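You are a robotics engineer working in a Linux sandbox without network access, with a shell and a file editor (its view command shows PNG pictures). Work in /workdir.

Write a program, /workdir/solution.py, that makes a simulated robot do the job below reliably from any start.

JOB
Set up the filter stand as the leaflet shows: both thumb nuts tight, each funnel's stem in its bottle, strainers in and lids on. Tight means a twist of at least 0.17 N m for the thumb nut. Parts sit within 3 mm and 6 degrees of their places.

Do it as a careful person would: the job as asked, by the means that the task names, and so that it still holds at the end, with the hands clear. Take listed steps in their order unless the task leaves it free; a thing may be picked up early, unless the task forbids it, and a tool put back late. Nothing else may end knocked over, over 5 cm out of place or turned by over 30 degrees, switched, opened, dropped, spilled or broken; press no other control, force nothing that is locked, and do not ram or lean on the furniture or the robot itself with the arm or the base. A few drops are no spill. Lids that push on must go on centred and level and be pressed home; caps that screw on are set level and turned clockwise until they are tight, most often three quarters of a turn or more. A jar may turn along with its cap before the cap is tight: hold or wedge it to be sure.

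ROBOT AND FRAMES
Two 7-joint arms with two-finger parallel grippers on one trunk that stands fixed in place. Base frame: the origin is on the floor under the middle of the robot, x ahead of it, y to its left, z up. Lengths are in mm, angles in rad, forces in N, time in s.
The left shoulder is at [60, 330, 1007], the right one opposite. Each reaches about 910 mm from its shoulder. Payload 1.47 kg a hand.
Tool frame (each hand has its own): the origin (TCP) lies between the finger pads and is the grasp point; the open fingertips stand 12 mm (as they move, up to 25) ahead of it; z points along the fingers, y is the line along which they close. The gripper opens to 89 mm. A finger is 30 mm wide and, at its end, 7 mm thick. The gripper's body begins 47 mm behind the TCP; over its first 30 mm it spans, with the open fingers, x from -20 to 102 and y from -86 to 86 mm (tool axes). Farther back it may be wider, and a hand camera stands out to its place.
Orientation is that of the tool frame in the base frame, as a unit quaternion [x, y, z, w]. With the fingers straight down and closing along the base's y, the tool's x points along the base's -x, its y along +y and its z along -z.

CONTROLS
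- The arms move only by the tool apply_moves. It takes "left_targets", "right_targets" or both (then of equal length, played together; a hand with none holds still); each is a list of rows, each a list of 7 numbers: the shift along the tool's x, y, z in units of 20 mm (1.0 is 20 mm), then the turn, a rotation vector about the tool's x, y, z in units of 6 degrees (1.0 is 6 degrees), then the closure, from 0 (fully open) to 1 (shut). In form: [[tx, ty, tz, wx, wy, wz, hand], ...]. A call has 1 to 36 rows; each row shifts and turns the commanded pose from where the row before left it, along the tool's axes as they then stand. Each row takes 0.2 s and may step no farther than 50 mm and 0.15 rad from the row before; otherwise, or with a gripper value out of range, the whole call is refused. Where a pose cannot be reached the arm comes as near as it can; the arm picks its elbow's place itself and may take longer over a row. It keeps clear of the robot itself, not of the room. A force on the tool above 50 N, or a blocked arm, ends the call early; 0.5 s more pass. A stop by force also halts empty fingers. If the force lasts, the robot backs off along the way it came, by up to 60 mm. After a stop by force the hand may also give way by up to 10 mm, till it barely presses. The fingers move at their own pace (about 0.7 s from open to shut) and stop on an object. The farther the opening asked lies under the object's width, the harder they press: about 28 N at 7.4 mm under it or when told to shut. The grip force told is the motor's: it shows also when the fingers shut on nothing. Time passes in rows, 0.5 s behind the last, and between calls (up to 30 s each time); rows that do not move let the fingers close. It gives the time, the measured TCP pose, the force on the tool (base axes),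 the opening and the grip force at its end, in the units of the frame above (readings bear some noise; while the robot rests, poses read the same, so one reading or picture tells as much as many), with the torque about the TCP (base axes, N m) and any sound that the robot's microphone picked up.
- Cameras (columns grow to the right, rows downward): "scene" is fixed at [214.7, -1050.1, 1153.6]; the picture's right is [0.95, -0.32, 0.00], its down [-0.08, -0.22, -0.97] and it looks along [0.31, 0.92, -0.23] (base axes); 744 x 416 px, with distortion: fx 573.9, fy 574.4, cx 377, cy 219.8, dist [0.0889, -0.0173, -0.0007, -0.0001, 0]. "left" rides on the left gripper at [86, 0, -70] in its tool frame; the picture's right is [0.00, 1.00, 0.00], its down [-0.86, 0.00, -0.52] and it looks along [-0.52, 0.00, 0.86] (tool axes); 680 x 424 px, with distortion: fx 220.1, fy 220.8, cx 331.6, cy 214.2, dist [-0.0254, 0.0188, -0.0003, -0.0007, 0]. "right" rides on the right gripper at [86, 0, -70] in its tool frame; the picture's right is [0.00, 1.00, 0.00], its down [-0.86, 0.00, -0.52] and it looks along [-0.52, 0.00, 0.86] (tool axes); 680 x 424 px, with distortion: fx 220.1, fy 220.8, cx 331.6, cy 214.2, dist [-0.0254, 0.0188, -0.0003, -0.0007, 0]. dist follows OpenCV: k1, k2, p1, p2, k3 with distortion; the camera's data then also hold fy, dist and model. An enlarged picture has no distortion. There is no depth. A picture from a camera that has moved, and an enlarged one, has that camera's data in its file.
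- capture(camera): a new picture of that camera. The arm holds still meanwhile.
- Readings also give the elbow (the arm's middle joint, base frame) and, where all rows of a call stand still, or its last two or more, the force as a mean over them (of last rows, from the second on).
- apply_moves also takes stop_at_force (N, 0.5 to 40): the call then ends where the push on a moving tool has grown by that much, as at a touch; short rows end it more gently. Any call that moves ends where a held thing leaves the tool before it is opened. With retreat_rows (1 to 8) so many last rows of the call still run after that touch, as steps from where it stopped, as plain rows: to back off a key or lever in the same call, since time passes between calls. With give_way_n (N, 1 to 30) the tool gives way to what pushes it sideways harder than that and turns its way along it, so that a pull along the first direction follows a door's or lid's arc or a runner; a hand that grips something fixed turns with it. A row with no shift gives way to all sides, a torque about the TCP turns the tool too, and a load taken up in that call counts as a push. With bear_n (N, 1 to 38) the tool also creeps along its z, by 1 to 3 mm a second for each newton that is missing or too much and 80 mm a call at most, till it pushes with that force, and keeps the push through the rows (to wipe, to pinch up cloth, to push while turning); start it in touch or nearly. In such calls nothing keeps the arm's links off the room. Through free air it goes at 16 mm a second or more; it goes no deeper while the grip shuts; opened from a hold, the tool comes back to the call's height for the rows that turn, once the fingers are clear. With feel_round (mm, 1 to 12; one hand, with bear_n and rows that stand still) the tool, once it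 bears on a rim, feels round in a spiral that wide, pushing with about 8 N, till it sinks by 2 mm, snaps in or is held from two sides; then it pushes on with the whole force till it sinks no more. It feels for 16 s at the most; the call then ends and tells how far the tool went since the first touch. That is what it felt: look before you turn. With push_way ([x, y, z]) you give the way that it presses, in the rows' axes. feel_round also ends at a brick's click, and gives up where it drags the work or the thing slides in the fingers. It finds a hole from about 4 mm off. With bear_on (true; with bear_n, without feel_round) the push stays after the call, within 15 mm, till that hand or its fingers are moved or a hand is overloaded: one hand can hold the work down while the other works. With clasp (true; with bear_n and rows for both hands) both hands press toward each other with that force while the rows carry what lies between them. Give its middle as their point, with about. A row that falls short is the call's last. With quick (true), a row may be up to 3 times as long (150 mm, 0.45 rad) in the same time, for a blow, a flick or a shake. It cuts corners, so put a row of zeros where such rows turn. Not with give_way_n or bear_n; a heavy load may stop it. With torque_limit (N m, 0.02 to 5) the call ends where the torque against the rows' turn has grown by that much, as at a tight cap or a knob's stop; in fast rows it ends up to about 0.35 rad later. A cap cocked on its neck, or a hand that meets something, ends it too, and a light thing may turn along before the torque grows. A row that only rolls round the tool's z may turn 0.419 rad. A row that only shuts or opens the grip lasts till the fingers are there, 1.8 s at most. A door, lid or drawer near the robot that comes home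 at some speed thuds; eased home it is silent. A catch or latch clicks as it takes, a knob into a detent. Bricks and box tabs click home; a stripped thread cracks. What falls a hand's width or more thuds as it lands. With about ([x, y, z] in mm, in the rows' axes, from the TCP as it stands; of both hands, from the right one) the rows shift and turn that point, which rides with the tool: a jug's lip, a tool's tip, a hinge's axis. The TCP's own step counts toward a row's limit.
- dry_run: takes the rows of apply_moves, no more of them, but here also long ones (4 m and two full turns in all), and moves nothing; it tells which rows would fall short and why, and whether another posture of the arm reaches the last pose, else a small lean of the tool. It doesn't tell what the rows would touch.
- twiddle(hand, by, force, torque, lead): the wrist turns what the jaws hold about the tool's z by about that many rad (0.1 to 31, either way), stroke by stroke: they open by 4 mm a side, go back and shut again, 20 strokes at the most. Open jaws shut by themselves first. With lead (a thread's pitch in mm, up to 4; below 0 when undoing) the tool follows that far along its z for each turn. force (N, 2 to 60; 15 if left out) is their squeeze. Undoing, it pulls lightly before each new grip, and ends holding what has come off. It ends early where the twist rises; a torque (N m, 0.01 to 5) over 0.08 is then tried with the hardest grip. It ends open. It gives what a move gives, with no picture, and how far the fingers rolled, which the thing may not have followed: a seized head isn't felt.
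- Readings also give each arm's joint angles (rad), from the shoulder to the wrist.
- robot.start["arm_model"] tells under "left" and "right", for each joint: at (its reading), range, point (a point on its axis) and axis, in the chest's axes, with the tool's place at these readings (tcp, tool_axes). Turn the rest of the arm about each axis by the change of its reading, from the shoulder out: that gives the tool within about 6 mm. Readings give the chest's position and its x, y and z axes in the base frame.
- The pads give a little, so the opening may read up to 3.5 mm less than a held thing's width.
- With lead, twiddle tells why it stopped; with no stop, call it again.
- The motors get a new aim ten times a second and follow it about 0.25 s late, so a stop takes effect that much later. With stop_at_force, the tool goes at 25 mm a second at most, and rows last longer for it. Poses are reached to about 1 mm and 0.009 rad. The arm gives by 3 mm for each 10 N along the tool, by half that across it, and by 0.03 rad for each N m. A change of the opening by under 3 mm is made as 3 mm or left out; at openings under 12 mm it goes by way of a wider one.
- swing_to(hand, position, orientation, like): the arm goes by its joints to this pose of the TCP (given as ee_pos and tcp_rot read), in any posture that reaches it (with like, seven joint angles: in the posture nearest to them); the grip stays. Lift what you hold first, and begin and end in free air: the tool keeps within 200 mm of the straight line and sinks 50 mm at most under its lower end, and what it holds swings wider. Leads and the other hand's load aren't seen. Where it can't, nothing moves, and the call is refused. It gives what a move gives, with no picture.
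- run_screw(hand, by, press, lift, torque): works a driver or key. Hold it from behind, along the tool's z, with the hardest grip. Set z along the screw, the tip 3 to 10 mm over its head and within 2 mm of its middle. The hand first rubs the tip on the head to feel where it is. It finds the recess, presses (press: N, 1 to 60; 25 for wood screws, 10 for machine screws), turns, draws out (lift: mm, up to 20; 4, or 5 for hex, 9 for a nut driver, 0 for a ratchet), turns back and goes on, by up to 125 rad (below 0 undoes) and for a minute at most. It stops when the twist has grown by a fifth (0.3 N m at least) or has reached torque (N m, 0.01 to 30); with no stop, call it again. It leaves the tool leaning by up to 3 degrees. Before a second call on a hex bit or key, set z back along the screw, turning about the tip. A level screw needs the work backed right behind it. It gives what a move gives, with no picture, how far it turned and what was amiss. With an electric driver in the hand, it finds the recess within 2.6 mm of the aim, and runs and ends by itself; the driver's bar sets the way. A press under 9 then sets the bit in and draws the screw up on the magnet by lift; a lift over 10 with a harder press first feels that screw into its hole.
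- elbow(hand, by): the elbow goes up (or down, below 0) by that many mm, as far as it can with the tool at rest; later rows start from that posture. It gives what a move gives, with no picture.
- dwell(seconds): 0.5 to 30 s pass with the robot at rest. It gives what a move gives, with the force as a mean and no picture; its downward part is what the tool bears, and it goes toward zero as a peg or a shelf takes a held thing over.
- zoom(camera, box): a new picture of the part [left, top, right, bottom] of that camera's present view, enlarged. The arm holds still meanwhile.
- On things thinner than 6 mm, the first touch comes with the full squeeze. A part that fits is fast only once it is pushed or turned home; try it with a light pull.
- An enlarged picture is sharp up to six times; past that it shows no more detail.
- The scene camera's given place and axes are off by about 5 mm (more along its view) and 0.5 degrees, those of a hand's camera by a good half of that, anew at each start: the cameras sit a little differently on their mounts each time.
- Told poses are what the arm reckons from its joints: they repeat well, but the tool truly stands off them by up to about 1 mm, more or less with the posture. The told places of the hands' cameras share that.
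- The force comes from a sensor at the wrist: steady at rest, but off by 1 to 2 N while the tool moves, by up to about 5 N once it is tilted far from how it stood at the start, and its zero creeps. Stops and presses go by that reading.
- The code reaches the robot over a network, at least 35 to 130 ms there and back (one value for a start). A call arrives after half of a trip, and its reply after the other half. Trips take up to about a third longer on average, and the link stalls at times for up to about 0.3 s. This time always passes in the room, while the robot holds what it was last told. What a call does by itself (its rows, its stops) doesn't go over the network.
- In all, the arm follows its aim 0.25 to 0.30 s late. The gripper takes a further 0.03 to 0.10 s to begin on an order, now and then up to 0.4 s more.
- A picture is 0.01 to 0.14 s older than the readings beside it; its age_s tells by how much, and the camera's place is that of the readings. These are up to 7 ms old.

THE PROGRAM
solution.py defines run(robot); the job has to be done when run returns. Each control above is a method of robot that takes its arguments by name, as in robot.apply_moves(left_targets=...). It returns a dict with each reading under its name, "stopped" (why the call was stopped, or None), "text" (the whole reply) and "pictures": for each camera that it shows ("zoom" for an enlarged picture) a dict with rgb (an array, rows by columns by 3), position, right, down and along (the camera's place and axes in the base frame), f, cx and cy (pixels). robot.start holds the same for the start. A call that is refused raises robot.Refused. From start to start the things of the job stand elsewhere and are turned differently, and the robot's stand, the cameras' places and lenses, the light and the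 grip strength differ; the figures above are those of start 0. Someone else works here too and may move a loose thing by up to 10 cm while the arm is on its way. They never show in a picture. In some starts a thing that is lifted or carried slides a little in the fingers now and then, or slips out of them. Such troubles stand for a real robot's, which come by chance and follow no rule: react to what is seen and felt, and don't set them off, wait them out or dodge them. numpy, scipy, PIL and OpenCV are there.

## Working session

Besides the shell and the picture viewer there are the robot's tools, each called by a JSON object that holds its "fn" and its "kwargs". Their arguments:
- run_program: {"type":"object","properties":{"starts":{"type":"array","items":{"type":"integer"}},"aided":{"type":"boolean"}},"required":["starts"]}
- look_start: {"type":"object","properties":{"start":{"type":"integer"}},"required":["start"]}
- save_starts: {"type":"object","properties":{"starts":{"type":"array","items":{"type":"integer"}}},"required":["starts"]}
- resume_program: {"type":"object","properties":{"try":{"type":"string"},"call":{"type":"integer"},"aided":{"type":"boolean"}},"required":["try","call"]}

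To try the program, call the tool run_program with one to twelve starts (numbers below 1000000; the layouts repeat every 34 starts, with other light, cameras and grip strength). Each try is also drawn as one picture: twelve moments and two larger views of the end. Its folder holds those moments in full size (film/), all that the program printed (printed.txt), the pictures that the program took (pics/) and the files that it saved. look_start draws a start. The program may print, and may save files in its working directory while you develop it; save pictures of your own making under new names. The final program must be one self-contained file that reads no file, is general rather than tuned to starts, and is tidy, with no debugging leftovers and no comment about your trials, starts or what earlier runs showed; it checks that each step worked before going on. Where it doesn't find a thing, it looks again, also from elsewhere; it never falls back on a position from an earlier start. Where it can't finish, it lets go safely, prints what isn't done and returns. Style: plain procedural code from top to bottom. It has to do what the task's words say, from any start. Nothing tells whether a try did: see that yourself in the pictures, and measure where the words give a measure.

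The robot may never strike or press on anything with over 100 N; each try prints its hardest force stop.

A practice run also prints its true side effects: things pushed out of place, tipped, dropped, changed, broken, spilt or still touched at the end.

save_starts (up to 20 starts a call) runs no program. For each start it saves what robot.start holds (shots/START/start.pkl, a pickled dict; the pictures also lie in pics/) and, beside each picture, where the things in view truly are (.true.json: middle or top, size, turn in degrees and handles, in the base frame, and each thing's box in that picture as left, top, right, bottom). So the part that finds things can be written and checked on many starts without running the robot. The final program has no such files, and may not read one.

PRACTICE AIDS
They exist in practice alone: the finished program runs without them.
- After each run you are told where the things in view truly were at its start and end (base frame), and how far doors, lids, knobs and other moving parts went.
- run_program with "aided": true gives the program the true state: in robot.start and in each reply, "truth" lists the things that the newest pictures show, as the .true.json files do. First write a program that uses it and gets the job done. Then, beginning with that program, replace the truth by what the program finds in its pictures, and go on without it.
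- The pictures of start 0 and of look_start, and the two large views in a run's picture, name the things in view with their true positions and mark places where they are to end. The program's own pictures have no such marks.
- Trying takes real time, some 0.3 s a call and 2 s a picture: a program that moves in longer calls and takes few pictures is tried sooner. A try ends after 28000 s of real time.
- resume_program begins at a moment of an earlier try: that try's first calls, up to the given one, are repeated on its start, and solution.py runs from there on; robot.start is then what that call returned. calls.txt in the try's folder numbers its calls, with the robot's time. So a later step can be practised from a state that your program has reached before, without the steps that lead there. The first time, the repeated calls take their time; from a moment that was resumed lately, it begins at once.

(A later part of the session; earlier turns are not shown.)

{"fn": "run_program", "kwargs": {"starts": [240,241,242,243,244,245]}}

```text
start 240: the program ran to its end; ended at 1090 s after 646 calls; force stops 0; side effects: none; picture: runs/070_start240/film.png
truly, at the start (base frame, mm): filter stand base middle [580.0, 89.0, 752.0], turned 150.0 degrees; funnel bridge middle [346.0, -52.0, 752.0], turned 93.0 degrees; square post middle [629.0, -65.0, 831.0], turned -81.0 degrees; catch bottle middle [460.0, -122.0, 786.0], turned 128.0 degrees; plastic funnel middle [660.0, 458.0, 781.0], turned -4.0 degrees; cone strainer middle [531.0, 471.0, 765.0], turned -91.0 degrees; strainer lid middle [420.0, 346.0, 754.0], turned -67.0 degrees; square post middle [638.0, -124.0, 831.0], turned -81.0 degrees; catch bottle middle [459.0, -216.0, 786.0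], turned -101.0 degrees; plastic funnel middle [453.0, 456.0, 781.0], turned -166.0 degrees; cone strainer middle [751.0, 349.0, 765.0], turned 141.0 degrees; strainer lid middle [404.0, 182.0, 754.0], turned -58.0 degrees; thumb nut middle [583.0, -72.0, 772.0], turned -81.0 degrees; thumb nut middle [592.0, -131.0, 772.0], turned -81.0 degrees; funnel rack middle [560.0, 300.0, 779.0], turned -90.0 degrees; post block middle [612.0, -98.0, 756.0], turned -81.0 degrees
truly, at the end (base frame, mm): filter stand base middle [580.0, 89.0, 752.0], turned 150.0 degrees; funnel bridge middle [580.0, 88.0, 899.0], turned 151.0 degrees; square post middle [656.0, 45.0, 831.0], turned -30.0 degrees; catch bottle middle [612.0, 71.0, 804.0], turned 148.0 degrees; plastic funnel middle [611.0, 70.0, 878.0], turned -83.0 degrees; cone strainer middle [549.0, 105.0, 904.0], turned -156.0 degrees; strainer lid middle [549.0, 106.0, 938.0], turned -97.0 degrees; square post middle [503.0, 132.0, 831.0], turned -32.0 degrees; catch bottle middle [550.0, 106.0, 804.0], turned -100.0 degrees; plastic funnel middle [549.0, 106.0, 878.0], turned 124.0 degrees; cone strainer middle [612.0, 70.0, 904.0], turned 122.0 degrees; strainer lid middle [612.0, 70.0, 938.0], turned 27.0 degrees; thumb nut middle [656.0, 45.0, 911.0], turned -26.0 degrees; thumb nut middle [503.0, 132.0, 911.0], turned -16.0 degrees; amber feed bottle middle [575.0, -485.0, 795.0], turned -90.0 degrees; citrus feed bottle middle [575.0, -405.0, 795.0], turned -90.0 degrees
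The filter stand is set up.

start 241: the program ran to its end; ended at 1290 s after 782 calls; force stops 0; side effects: none; picture: runs/070_start241/film.png
truly, at the start (base frame, mm): filter stand base middle [636.0, 29.0, 752.0], turned 67.0 degrees; funnel bridge middle [435.0, 124.0, 756.0], turned 89.0 degrees; square post middle [537.0, -173.0, 831.0], turned -89.0 degrees; catch bottle middle [464.0, -104.0, 786.0], turned -79.0 degrees; plastic funnel middle [632.0, 337.0, 791.0], turned -89.0 degrees; cone strainer middle [598.0, 471.0, 765.0], turned 65.0 degrees; strainer lid middle [453.0, 340.0, 754.0], turned 9.0 degrees; square post middle [537.0, -233.0, 831.0], turned -89.0 degrees; catch bottle middle [570.0, -313.0, 786.0], turned 113.0 degrees; plastic funnel middle [633.0, 258.0, 791.0], turned -89.0 degrees; cone strainer middle [554.0, 256.0, 803.0], turned -89.0 degrees; strainer lid middle [742.0, 315.0, 754.0], turned -69.0 degrees; thumb nut middle [490.0, -173.0, 772.0], turned -89.0 degrees; thumb nut middle [490.0, -233.0, 772.0], turned -89.0 degrees; funnel rack middle [593.0, 297.0, 779.0], turned -89.0 degrees; bridge rest middle [453.0, 56.0, 745.0], turned -90.0 degrees
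truly, at the end (base frame, mm): filter stand base middle [637.0, 29.0, 752.0], turned 67.0 degrees; funnel bridge middle [637.0, 29.0, 899.0], turned 67.0 degrees; square post middle [671.0, 110.0, 831.0], turned 66.0 degrees; catch bottle middle [651.0, 61.0, 804.0], turned -17.0 degrees; plastic funnel middle [623.0, -4.0, 878.0], turned -172.0 degrees; cone strainer middle [624.0, -4.0, 904.0], turned -49.0 degrees; strainer lid middle [624.0, -4.0, 938.0], turned -29.0 degrees; square post middle [602.0, -52.0, 831.0], turned -25.0 degrees; catch bottle middle [623.0, -3.0, 804.0], turned 112.0 degrees; plastic funnel middle [652.0, 62.0, 878.0], turned -167.0 degrees; cone strainer middle [652.0, 62.0, 904.0], turned -144.0 degrees; strainer lid middle [652.0, 62.0, 938.0], turned -93.0 degrees; thumb nut middle [671.0, 110.0, 911.0], turned -20.0 degrees; thumb nut middle [602.0, -52.0, 911.0], turned -33.0 degrees; tube connector middle [420.0, -413.0, 746.0], turned 180.0 degrees; tube connector middle [457.0, -391.0, 746.0], turned 180.0 degrees
With a bottle: the bottle is not where it was seen.
With a bottle: the bottle is out of the fingers.
With a bottle: the right hand met something.
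With a bottle: the right hand met something.
With a bottle: the right hand met something.
Putting the bottle back: the right hand did not get there.
The filter stand is set up.

start 242: the program ran to its end; ended at 1029 s after 641 calls; force stops 0; side effects: none; picture: runs/070_start242/film.png
truly, at the start (base frame, mm): filter stand base middle [621.0, -33.0, 752.0], turned 85.0 degrees; funnel bridge middle [437.0, -52.0, 755.0], turned -89.0 degrees; square post middle [598.0, -215.0, 831.0], turned -52.0 degrees; catch bottle middle [421.0, -258.0, 786.0], turned -139.0 degrees; plastic funnel middle [629.0, 221.0, 791.0], turned -85.0 degrees; cone strainer middle [522.0, 22.0, 765.0], turned -3.0 degrees; strainer lid middle [375.0, 280.0, 754.0], turned 18.0 degrees; square post middle [635.0, -262.0, 831.0], turned -52.0 degrees; catch bottle middle [504.0, -399.0, 786.0], turned -178.0 degrees; plastic funnel middle [351.0, 29.0, 781.0], turned 50.0 degrees; cone strainer middle [660.0, 309.0, 765.0], turned 177.0 degrees; strainer lid middle [411.0, 167.0, 754.0], turned -122.0 degrees; thumb nut middle [561.0, -244.0, 772.0], turned -52.0 degrees; thumb nut middle [598.0, -291.0, 772.0], turned -52.0 degrees; post block middle [599.0, -252.0, 756.0], turned -52.0 degrees; citrus feed bottle middle [575.0, -505.0, 795.0], turned -90.0 degrees
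truly, at the end (base frame, mm): filter stand base middle [621.0, -33.0, 752.0], turned 85.0 degrees; funnel bridge middle [621.0, -32.0, 899.0], turned -94.0 degrees; square post middle [628.0, 55.0, 831.0], turned 85.0 degrees; catch bottle middle [625.0, 3.0, 804.0], turned -118.0 degrees; plastic funnel middle [623.0, 4.0, 878.0], turned -140.0 degrees; cone strainer middle [624.0, 3.0, 904.0], turned 12.0 degrees; strainer lid middle [619.0, -68.0, 938.0], turned -7.0 degrees; square post middle [614.0, -120.0, 831.0], turned -6.0 degrees; catch bottle middle [618.0, -69.0, 804.0], turned -117.0 degrees; plastic funnel middle [619.0, -69.0, 878.0], turned 84.0 degrees; cone strainer middle [619.0, -68.0, 904.0], turned -144.0 degrees; strainer lid middle [624.0, 4.0, 938.0], turned -162.0 degrees; thumb nut middle [628.0, 55.0, 911.0], turned 4.0 degrees; thumb nut middle [614.0, -120.0, 911.0], turned -5.0 degrees; citrus feed bottle middle [575.0, -505.0, 795.0], turned -90.0 degrees; tube connector middle [407.0, -491.0, 746.0], turned 180.0 degrees
With a bridge: the bridge is out of the fingers.
The filter stand is set up.

start 243: the program ran to its end; ended at 1085 s after 660 calls; force stops 0; side effects: none; picture: runs/070_start243/film.png
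truly, at the start (base frame, mm): filter stand base middle [570.0, -34.0, 752.0], turned -79.0 degrees; funnel bridge middle [436.0, -5.0, 756.0], turned -81.0 degrees; square post middle [678.0, -227.0, 831.0], turned -82.0 degrees; catch bottle middle [516.0, -211.0, 786.0], turned -46.0 degrees; plastic funnel middle [711.0, 12.0, 781.0], turned -16.0 degrees; cone strainer middle [768.0, 288.0, 765.0], turned 162.0 degrees; strainer lid middle [418.0, 331.0, 754.0], turned -177.0 degrees; square post middle [687.0, -287.0, 831.0], turned -82.0 degrees; catch bottle middle [430.0, -195.0, 786.0], turned -42.0 degrees; plastic funnel middle [474.0, 207.0, 781.0], turned 23.0 degrees; cone strainer middle [715.0, 125.0, 765.0], turned 83.0 degrees; strainer lid middle [632.0, 388.0, 754.0], turned -108.0 degrees; thumb nut middle [632.0, -233.0, 772.0], turned -82.0 degrees; thumb nut middle [640.0, -293.0, 772.0], turned -82.0 degrees; funnel rack middle [610.0, 250.0, 779.0], turned -90.0 degrees; bridge rest middle [436.0, -5.0, 745.0], turned -81.0 degrees
truly, at the end (base frame, mm): filter stand base middle [570.0, -34.0, 752.0], turned -79.0 degrees; funnel bridge middle [570.0, -34.0, 899.0], turned -79.0 degrees; square post middle [587.0, -120.0, 831.0], turned -169.0 degrees; catch bottle middle [578.0, -69.0, 804.0], turned -40.0 degrees; plastic funnel middle [577.0, -69.0, 878.0], turned -33.0 degrees; cone strainer middle [562.0, 1.0, 904.0], turned 123.0 degrees; strainer lid middle [577.0, -70.0, 938.0], turned 100.0 degrees; square post middle [553.0, 52.0, 831.0], turned 10.0 degrees; catch bottle middle [563.0, 2.0, 804.0], turned 50.0 degrees; plastic funnel middle [563.0, 0.0, 878.0], turned -56.0 degrees; cone strainer middle [577.0, -70.0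, 904.0], turned 90.0 degrees; strainer lid middle [563.0, 1.0, 938.0], turned 129.0 degrees; thumb nut middle [587.0, -120.0, 911.0], turned -41.0 degrees; thumb nut middle [553.0, 52.0, 911.0], turned -9.0 degrees; tube connector middle [420.0, -463.0, 746.0], turned 180.0 degrees; tube connector middle [457.0, -441.0, 746.0], turned 180.0 degrees
The filter stand is set up.

start 244: the program ran to its end; ended at 1154 s after 699 calls; force stops 0; side effects: none; picture: runs/070_start244/film.png
truly, at the start (base frame, mm): filter stand base middle [577.0, 82.0, 752.0], turned -79.0 degrees; funnel bridge middle [385.0, 165.0, 746.0], turned 92.0 degrees; square post middle [658.0, -139.0, 831.0], turned -102.0 degrees; catch bottle middle [492.0, -203.0, 786.0], turned -72.0 degrees; plastic funnel middle [719.0, 153.0, 781.0], turned -154.0 degrees; cone strainer middle [814.0, 398.0, 765.0], turned -110.0 degrees; strainer lid middle [484.0, 398.0, 754.0], turned 167.0 degrees; square post middle [645.0, -197.0, 831.0], turned -102.0 degrees; catch bottle middle [477.0, -99.0, 786.0], turned 71.0 degrees; plastic funnel middle [535.0, 511.0, 781.0], turned 125.0 degrees; cone strainer middle [570.0, 310.0, 803.0], turned -90.0 degrees; strainer lid middle [474.0, 290.0, 754.0], turned -82.0 degrees; thumb nut middle [612.0, -129.0, 772.0], turned -102.0 degrees; thumb nut middle [599.0, -187.0, 772.0], turned -102.0 degrees; funnel rack middle [610.0, 350.0, 779.0], turned -90.0 degrees; bridge rest middle [450.0, 100.0, 745.0], turned -90.0 degrees
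truly, at the end (base frame, mm): filter stand base middle [577.0, 82.0, 752.0], turned -79.0 degrees; funnel bridge middle [577.0, 82.0, 899.0], turned 101.0 degrees; square post middle [594.0, -4.0, 831.0], turned -79.0 degrees; catch bottle middle [570.0, 119.0, 804.0], turned -1.0 degrees; plastic funnel middle [584.0, 46.0, 878.0], turned 121.0 degrees; cone strainer middle [571.0, 116.0, 904.0], turned -143.0 degrees; strainer lid middle [571.0, 117.0, 938.0], turned 138.0 degrees; square post middle [560.0, 168.0, 831.0], turned -80.0 degrees; catch bottle middle [584.0, 47.0, 804.0], turned 42.0 degrees; plastic funnel middle [570.0, 116.0, 878.0], turned 10.0 degrees; cone strainer middle [584.0, 46.0, 904.0], turned -124.0 degrees; strainer lid middle [584.0, 46.0, 938.0], turned -80.0 degrees; thumb nut middle [594.0, -4.0, 911.0], turned -59.0 degrees; thumb nut middle [560.0, 168.0, 911.0], turned -43.0 degrees; tube connector middle [420.0, -363.0, 746.0], turned 180.0 degrees; amber feed bottle middle [625.0, -435.0, 795.0], turned -90.0 degrees
The filter stand is set up.

start 245: the program ran to its end; ended at 1122 s after 667 calls; force stops 0; side effects: none; picture: runs/070_start245/film.png
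truly, at the start (base frame, mm): filter stand base middle [707.0, 41.0, 752.0], turned 128.0 degrees; funnel bridge middle [533.0, -15.0, 756.0], turned -91.0 degrees; square post middle [678.0, -218.0, 831.0], turned -75.0 degrees; catch bottle middle [788.0, -139.0, 786.0], turned 42.0 degrees; plastic funnel middle [490.0, 297.0, 781.0], turned 69.0 degrees; cone strainer middle [833.0, 403.0, 765.0], turned 49.0 degrees; strainer lid middle [672.0, 399.0, 754.0], turned -4.0 degrees; square post middle [693.0, -276.0, 831.0], turned -75.0 degrees; catch bottle middle [542.0, -198.0, 786.0], turned 74.0 degrees; plastic funnel middle [488.0, 193.0, 781.0], turned 163.0 degrees; cone strainer middle [582.0, 300.0, 765.0], turned 176.0 degrees; strainer lid middle [569.0, 218.0, 754.0], turned -89.0 degrees; thumb nut middle [632.0, -230.0, 772.0], turned -75.0 degrees; thumb nut middle [647.0, -288.0, 772.0], turned -75.0 degrees; funnel rack middle [710.0, 250.0, 779.0], turned -90.0 degrees; bridge rest middle [533.0, -15.0, 745.0], turned -91.0 degrees
truly, at the end (base frame, mm): filter stand base middle [707.0, 41.0, 752.0], turned 128.0 degrees; funnel bridge middle [707.0, 42.0, 899.0], turned -52.0 degrees; square post middle [762.0, -28.0, 831.0], turned 38.0 degrees; catch bottle middle [731.0, 13.0, 804.0], turned 90.0 degrees; plastic funnel middle [685.0, 70.0, 878.0], turned 18.0 degrees; cone strainer middle [684.0, 69.0, 904.0], turned 144.0 degrees; strainer lid middle [685.0, 70.0, 938.0], turned 29.0 degrees; square post middle [653.0, 110.0, 831.0], turned -54.0 degrees; catch bottle middle [686.0, 69.0, 804.0], turned 63.0 degrees; plastic funnel middle [729.0, 14.0, 878.0], turned -159.0 degrees; cone strainer middle [729.0, 13.0, 904.0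], turned 173.0 degrees; strainer lid middle [729.0, 14.0, 938.0], turned -78.0 degrees; thumb nut middle [762.0, -28.0, 911.0], turned -67.0 degrees; thumb nut middle [653.0, 110.0, 911.0], turned -55.0 degrees; tube connector middle [520.0, -463.0, 746.0], turned 180.0 degrees; tube connector middle [557.0, -441.0, 746.0], turned 180.0 degrees
With a strainer: the strainer is out of the fingers.
The filter stand is set up.
```

```bash
cd /workdir; awk 'NR>=38 && NR<=200 {printf "%s:%s:%s ",$1,$2,substr($4,1,2)}' runs/070_start241/calls.txt; echo; ls runs/070_start241/pics | grep png | sed -n '20,80p' | tr '\n' ' '
```

```text
38:50.8:ap 39:52.0:ap 40:53.5:sw 41:54.9:sw 42:56.5:sw 43:57.7:ap 44:57.7:zo 45:58.8:ap 46:62.2:ap 47:62.3:zo 48:64.2:ap 49:65.3:ap 50:69.3:ap 51:69.4:zo 52:69.8:zo 53:71.1:ap 54:73.3:ap 55:74.3:ap 56:75.7:ap 57:77.8:ap 58:78.8:ap 59:78.8:zo 60:81.6:ap 61:84.1:sw 62:85.7:sw 63:87.4:ap 64:90.5:ap 65:90.6:zo 66:91.9:ap 67:93.7:ap 68:95.7:ap 69:95.7:zo 70:97.5:ap 71:97.6:zo 72:100.6:ap 73:100.7:zo 74:100.8:zo 75:103.2:ap 76:103.2:zo 77:103.3:zo 78:106.2:ap 79:106.2:zo 80:108.0:ap 81:108.1:zo 82:113.1:ap 83:113.1:zo 84:114.2:ap 85:117.6:ap 86:117.7:zo 87:118.8:ap 88:119.8:ap 89:120.8:ap 90:122.6:ap 91:123.7:ap 92:125.3:ap 93:126.3:ap 94:128.0:ap 95:130.1:ap 96:130.1:zo 97:131.9:ap 98:132.0:zo 99:134.9:ap 100:134.9:zo 101:135.0:zo 102:137.3:ap 103:137.4:zo 104:137.4:zo 105:140.3:ap 106:140.3:zo 107:142.1:ap 108:142.2:zo 109:150.1:ap 110:150.1:zo 111:151.2:ap 112:154.2:ap 113:154.3:zo 114:155.3:ap 115:157.1:ap 116:158.3:ap 117:163.1:ap 118:167.3:ap 119:167.3:zo 120:167.6:zo 121:168.7:ap 122:170.9:ap 123:172.7:sw 124:174.5:sw 125:176.8:sw 126:179.8:ap 127:183.7:ap 128:184.7:ap 129:185.6:ap 130:187.0:ap 131:189.0:ap 132:190.2:ap 133:191.9:ap 134:194.9:ap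 135:195.0:zo 136:196.8:ap 137:196.8:zo 138:203.7:ap 139:203.8:zo 140:204.9:ap 141:207.8:ap 142:207.9:zo 143:209.0:ap 144:210.8:ap 145:211.9:ap 146:216.6:ap 147:221.0:ap 148:221.1:zo 149:221.4:zo 150:222.7:ap 151:227.4:ap 152:231.5:ap 153:235.4:ap 154:236.3:ap 155:237.7:ap 156:239.7:ap 157:240.8:ap 158:242.6:ap 159:245.4:ap 160:245.4:zo 161:247.2:ap 162:247.3:zo 163:252.3:ap 164:254.8:sw 165:257.2:sw 166:258.6:ap 167:258.6:zo 168:259.7:ap 169:262.7:ap 170:262.8:zo 171:263.9:ap 172:264.8:ap 173:265.8:ap 174:268.3:ap 175:269.5:ap 176:272.4:ap 177:274.1:sw 178:275.9:sw 179:277.6:sw 180:279.4:sw 181:281.3:sw 182:283.4:ap 183:283.5:zo 184:283.8:zo 185:285.0:ap 186:287.5:ap 187:288.6:ap 188:290.4:ap 189:294.6:ap 190:294.6:zo 191:296.4:ap 192:296.5:zo 193:305.3:ap 194:305.4:zo 195:305.4:zo 196:306.4:ap 197:308.9:sw 198:310.6:ap 199:312.0:ap 200:313.3:sw 
039_zoom.png 040_zoom.png 042_zoom.png 043_zoom.png 052_zoom.png 056_zoom.png 061_zoom.png 062_zoom.png 070_zoom.png 078_zoom.png 083_zoom.png 085_zoom.png 088_zoom.png 089_zoom.png 091_zoom.png 092_zoom.png 095_zoom.png 097_zoom.png 100_zoom.png 103_zoom.png 115_zoom.png 117_zoom.png 120_zoom.png 121_zoom.png 123_zoom.png 124_zoom.png 126_zoom.png 129_zoom.png 132_zoom.png 135_zoom.png 143_zoom.png 144_zoom.png 161_zoom.png 163_zoom.png 166_zoom.png 169_zoom.png 176_zoom.png 177_zoom.png 190_zoom.png 192_zoom.png 198_zoom.png 201_zoom.png 215_zoom.png 216_zoom.png 223_zoom.png 225_zoom.png 228_zoom.png 229_zoom.png 237_zoom.png 238_zoom.png 245_zoom.png 247_zoom.png 249_zoom.png 252_zoom.png 266_zoom.png 268_zoom.png 270_zoom.png 273_zoom.png 281_zoom.png 282_zoom.png 290_zoom.png 
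```

View /workdir/runs/070_start241/film.png

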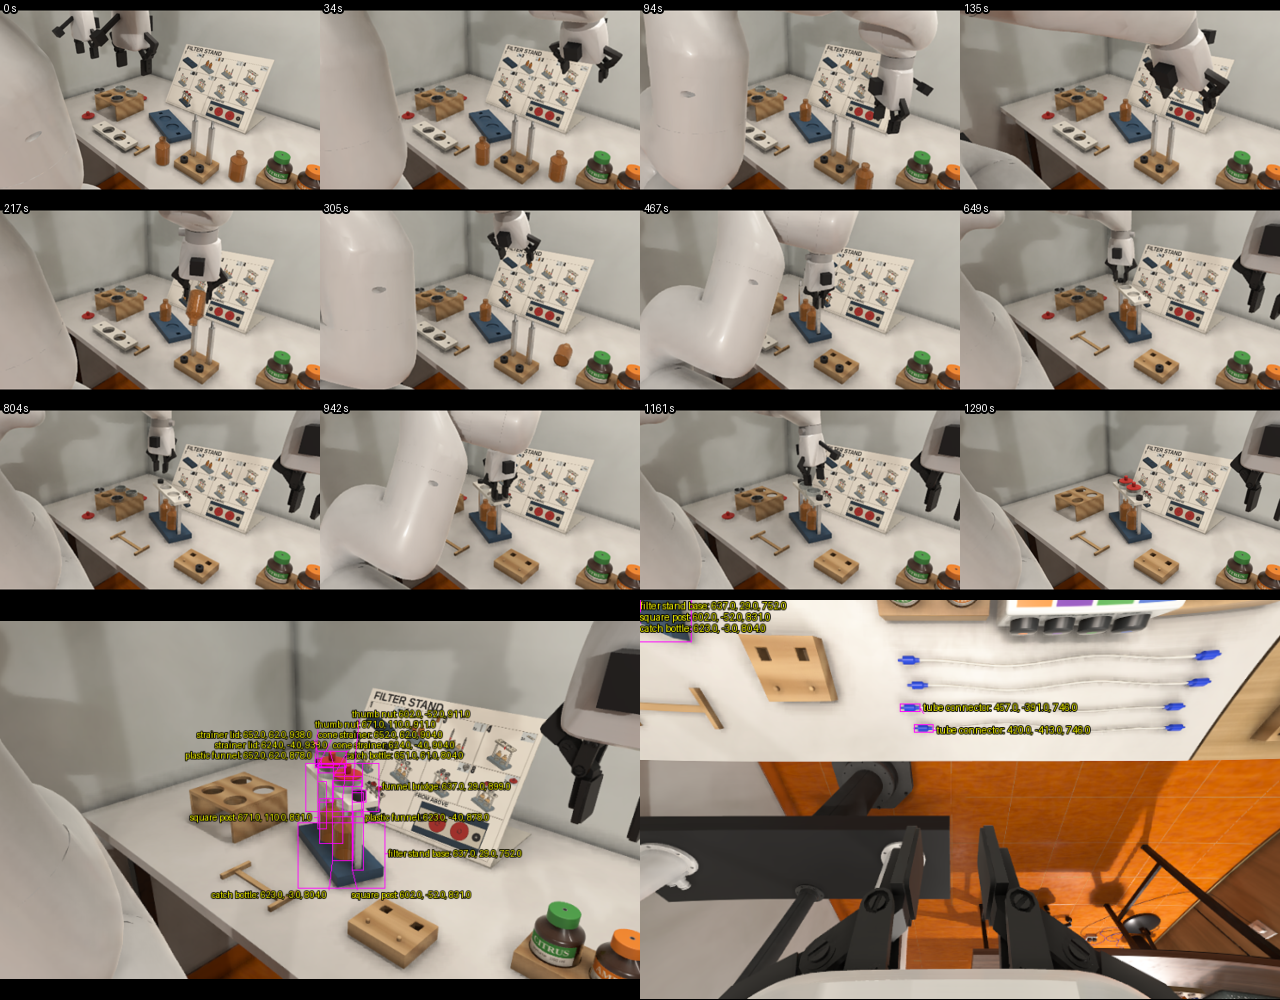

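```bash
cd /workdir && md5sum solution.py final_a.py && wc -l solution.py && ls src && cat runs/070_start241/printed.txt | head -100
```

```text
419fa91190f19d5323508563aae469e5  solution.py
419fa91190f19d5323508563aae469e5  final_a.py
1993 solution.py
10_head.py
20_shapes.py
30_fit.py
40_arm.py
50_plan.py
60_look.py
65_find.py
70_survey.py
80_job.py
90_run.py
With a bottle: the bottle is not where it was seen.
With a bottle: the bottle is out of the fingers.
With a bottle: the right hand met something.
With a bottle: the right hand met something.
With a bottle: the right hand met something.
Putting the bottle back: the right hand did not get there.
The filter stand is set up.
```

```bash
cd /workdir && sed -n 1,400p runs/070_start241/calls.txt | cut -c1-170 | sed -n 100,200p; ls runs/070_start241/pics | grep png | head -80
```

```text
100 134.9 s zoom
101 135.0 s zoom
102 137.3 s apply_moves
103 137.4 s zoom
104 137.4 s zoom
105 140.3 s apply_moves
106 140.3 s zoom
107 142.1 s apply_moves
108 142.2 s zoom
109 150.1 s apply_moves
110 150.1 s zoom
111 151.2 s apply_moves
112 154.2 s apply_moves
113 154.3 s zoom
114 155.3 s apply_moves
115 157.1 s apply_moves
116 158.3 s apply_moves
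117 163.1 s apply_moves
118 167.3 s apply_moves
119 167.3 s zoom
120 167.6 s zoom
121 168.7 s apply_moves
122 170.9 s apply_moves
123 172.7 s swing_to
124 174.5 s swing_to
125 176.8 s swing_to
126 179.8 s apply_moves
127 183.7 s apply_moves
128 184.7 s apply_moves
129 185.6 s apply_moves
130 187.0 s apply_moves
131 189.0 s apply_moves
132 190.2 s apply_moves
133 191.9 s apply_moves
134 194.9 s apply_moves
135 195.0 s zoom
136 196.8 s apply_moves
137 196.8 s zoom
138 203.7 s apply_moves
139 203.8 s zoom
140 204.9 s apply_moves
141 207.8 s apply_moves
142 207.9 s zoom
143 209.0 s apply_moves
144 210.8 s apply_moves
145 211.9 s apply_moves
146 216.6 s apply_moves
147 221.0 s apply_moves
148 221.1 s zoom
149 221.4 s zoom
150 222.7 s apply_moves
151 227.4 s apply_moves
152 231.5 s apply_moves
153 235.4 s apply_moves
154 236.3 s apply_moves
155 237.7 s apply_moves
156 239.7 s apply_moves
157 240.8 s apply_moves
158 242.6 s apply_moves
159 245.4 s apply_moves
160 245.4 s zoom
161 247.2 s apply_moves
162 247.3 s zoom
163 252.3 s apply_moves
164 254.8 s swing_to
165 257.2 s swing_to
166 258.6 s apply_moves
167 258.6 s zoom
168 259.7 s apply_moves
169 262.7 s apply_moves
170 262.8 s zoom
171 263.9 s apply_moves
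172 264.8 s apply_moves
173 265.8 s apply_moves
174 268.3 s apply_moves
175 269.5 s apply_moves
176 272.4 s apply_moves
177 274.1 s swing_to
178 275.9 s swing_to
179 277.6 s swing_to
180 279.4 s swing_to
181 281.3 s swing_to
182 283.4 s apply_moves
183 283.5 s zoom
184 283.8 s zoom
185 285.0 s apply_moves
186 287.5 s apply_moves
187 288.6 s apply_moves
188 290.4 s apply_moves
189 294.6 s apply_moves
190 294.6 s zoom
191 296.4 s apply_moves
192 296.5 s zoom
193 305.3 s apply_moves
194 305.4 s zoom
195 305.4 s zoom
196 306.4 s apply_moves
197 308.9 s swing_to
198 310.6 s apply_moves
199 312.0 s apply_moves
200 313.3 s swing_to
000_left.png
000_right.png
000_scene.png
008_zoom.png
009_zoom.png
010_zoom.png
011_zoom.png
015_zoom.png
016_zoom.png
019_zoom.png
020_zoom.png
025_zoom.png
026_zoom.png
030_zoom.png
031_zoom.png
032_zoom.png
033_zoom.png
035_zoom.png
036_zoom.png
039_zoom.png
040_zoom.png
042_zoom.png
043_zoom.png
052_zoom.png
056_zoom.png
061_zoom.png
062_zoom.png
070_zoom.png
078_zoom.png
083_zoom.png
085_zoom.png
088_zoom.png
089_zoom.png
091_zoom.png
092_zoom.png
095_zoom.png
097_zoom.png
100_zoom.png
103_zoom.png
115_zoom.png
117_zoom.png
120_zoom.png
121_zoom.png
123_zoom.png
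124_zoom.png
126_zoom.png
129_zoom.png
132_zoom.png
135_zoom.png
143_zoom.png
144_zoom.png
161_zoom.png
163_zoom.png
166_zoom.png
169_zoom.png
176_zoom.png
177_zoom.png
190_zoom.png
192_zoom.png
198_zoom.png
201_zoom.png
215_zoom.png
216_zoom.png
223_zoom.png
225_zoom.png
228_zoom.png
229_zoom.png
237_zoom.png
238_zoom.png
245_zoom.png
247_zoom.png
249_zoom.png
252_zoom.png
266_zoom.png
268_zoom.png
270_zoom.png
273_zoom.png
281_zoom.png
282_zoom.png
290_zoom.png
```

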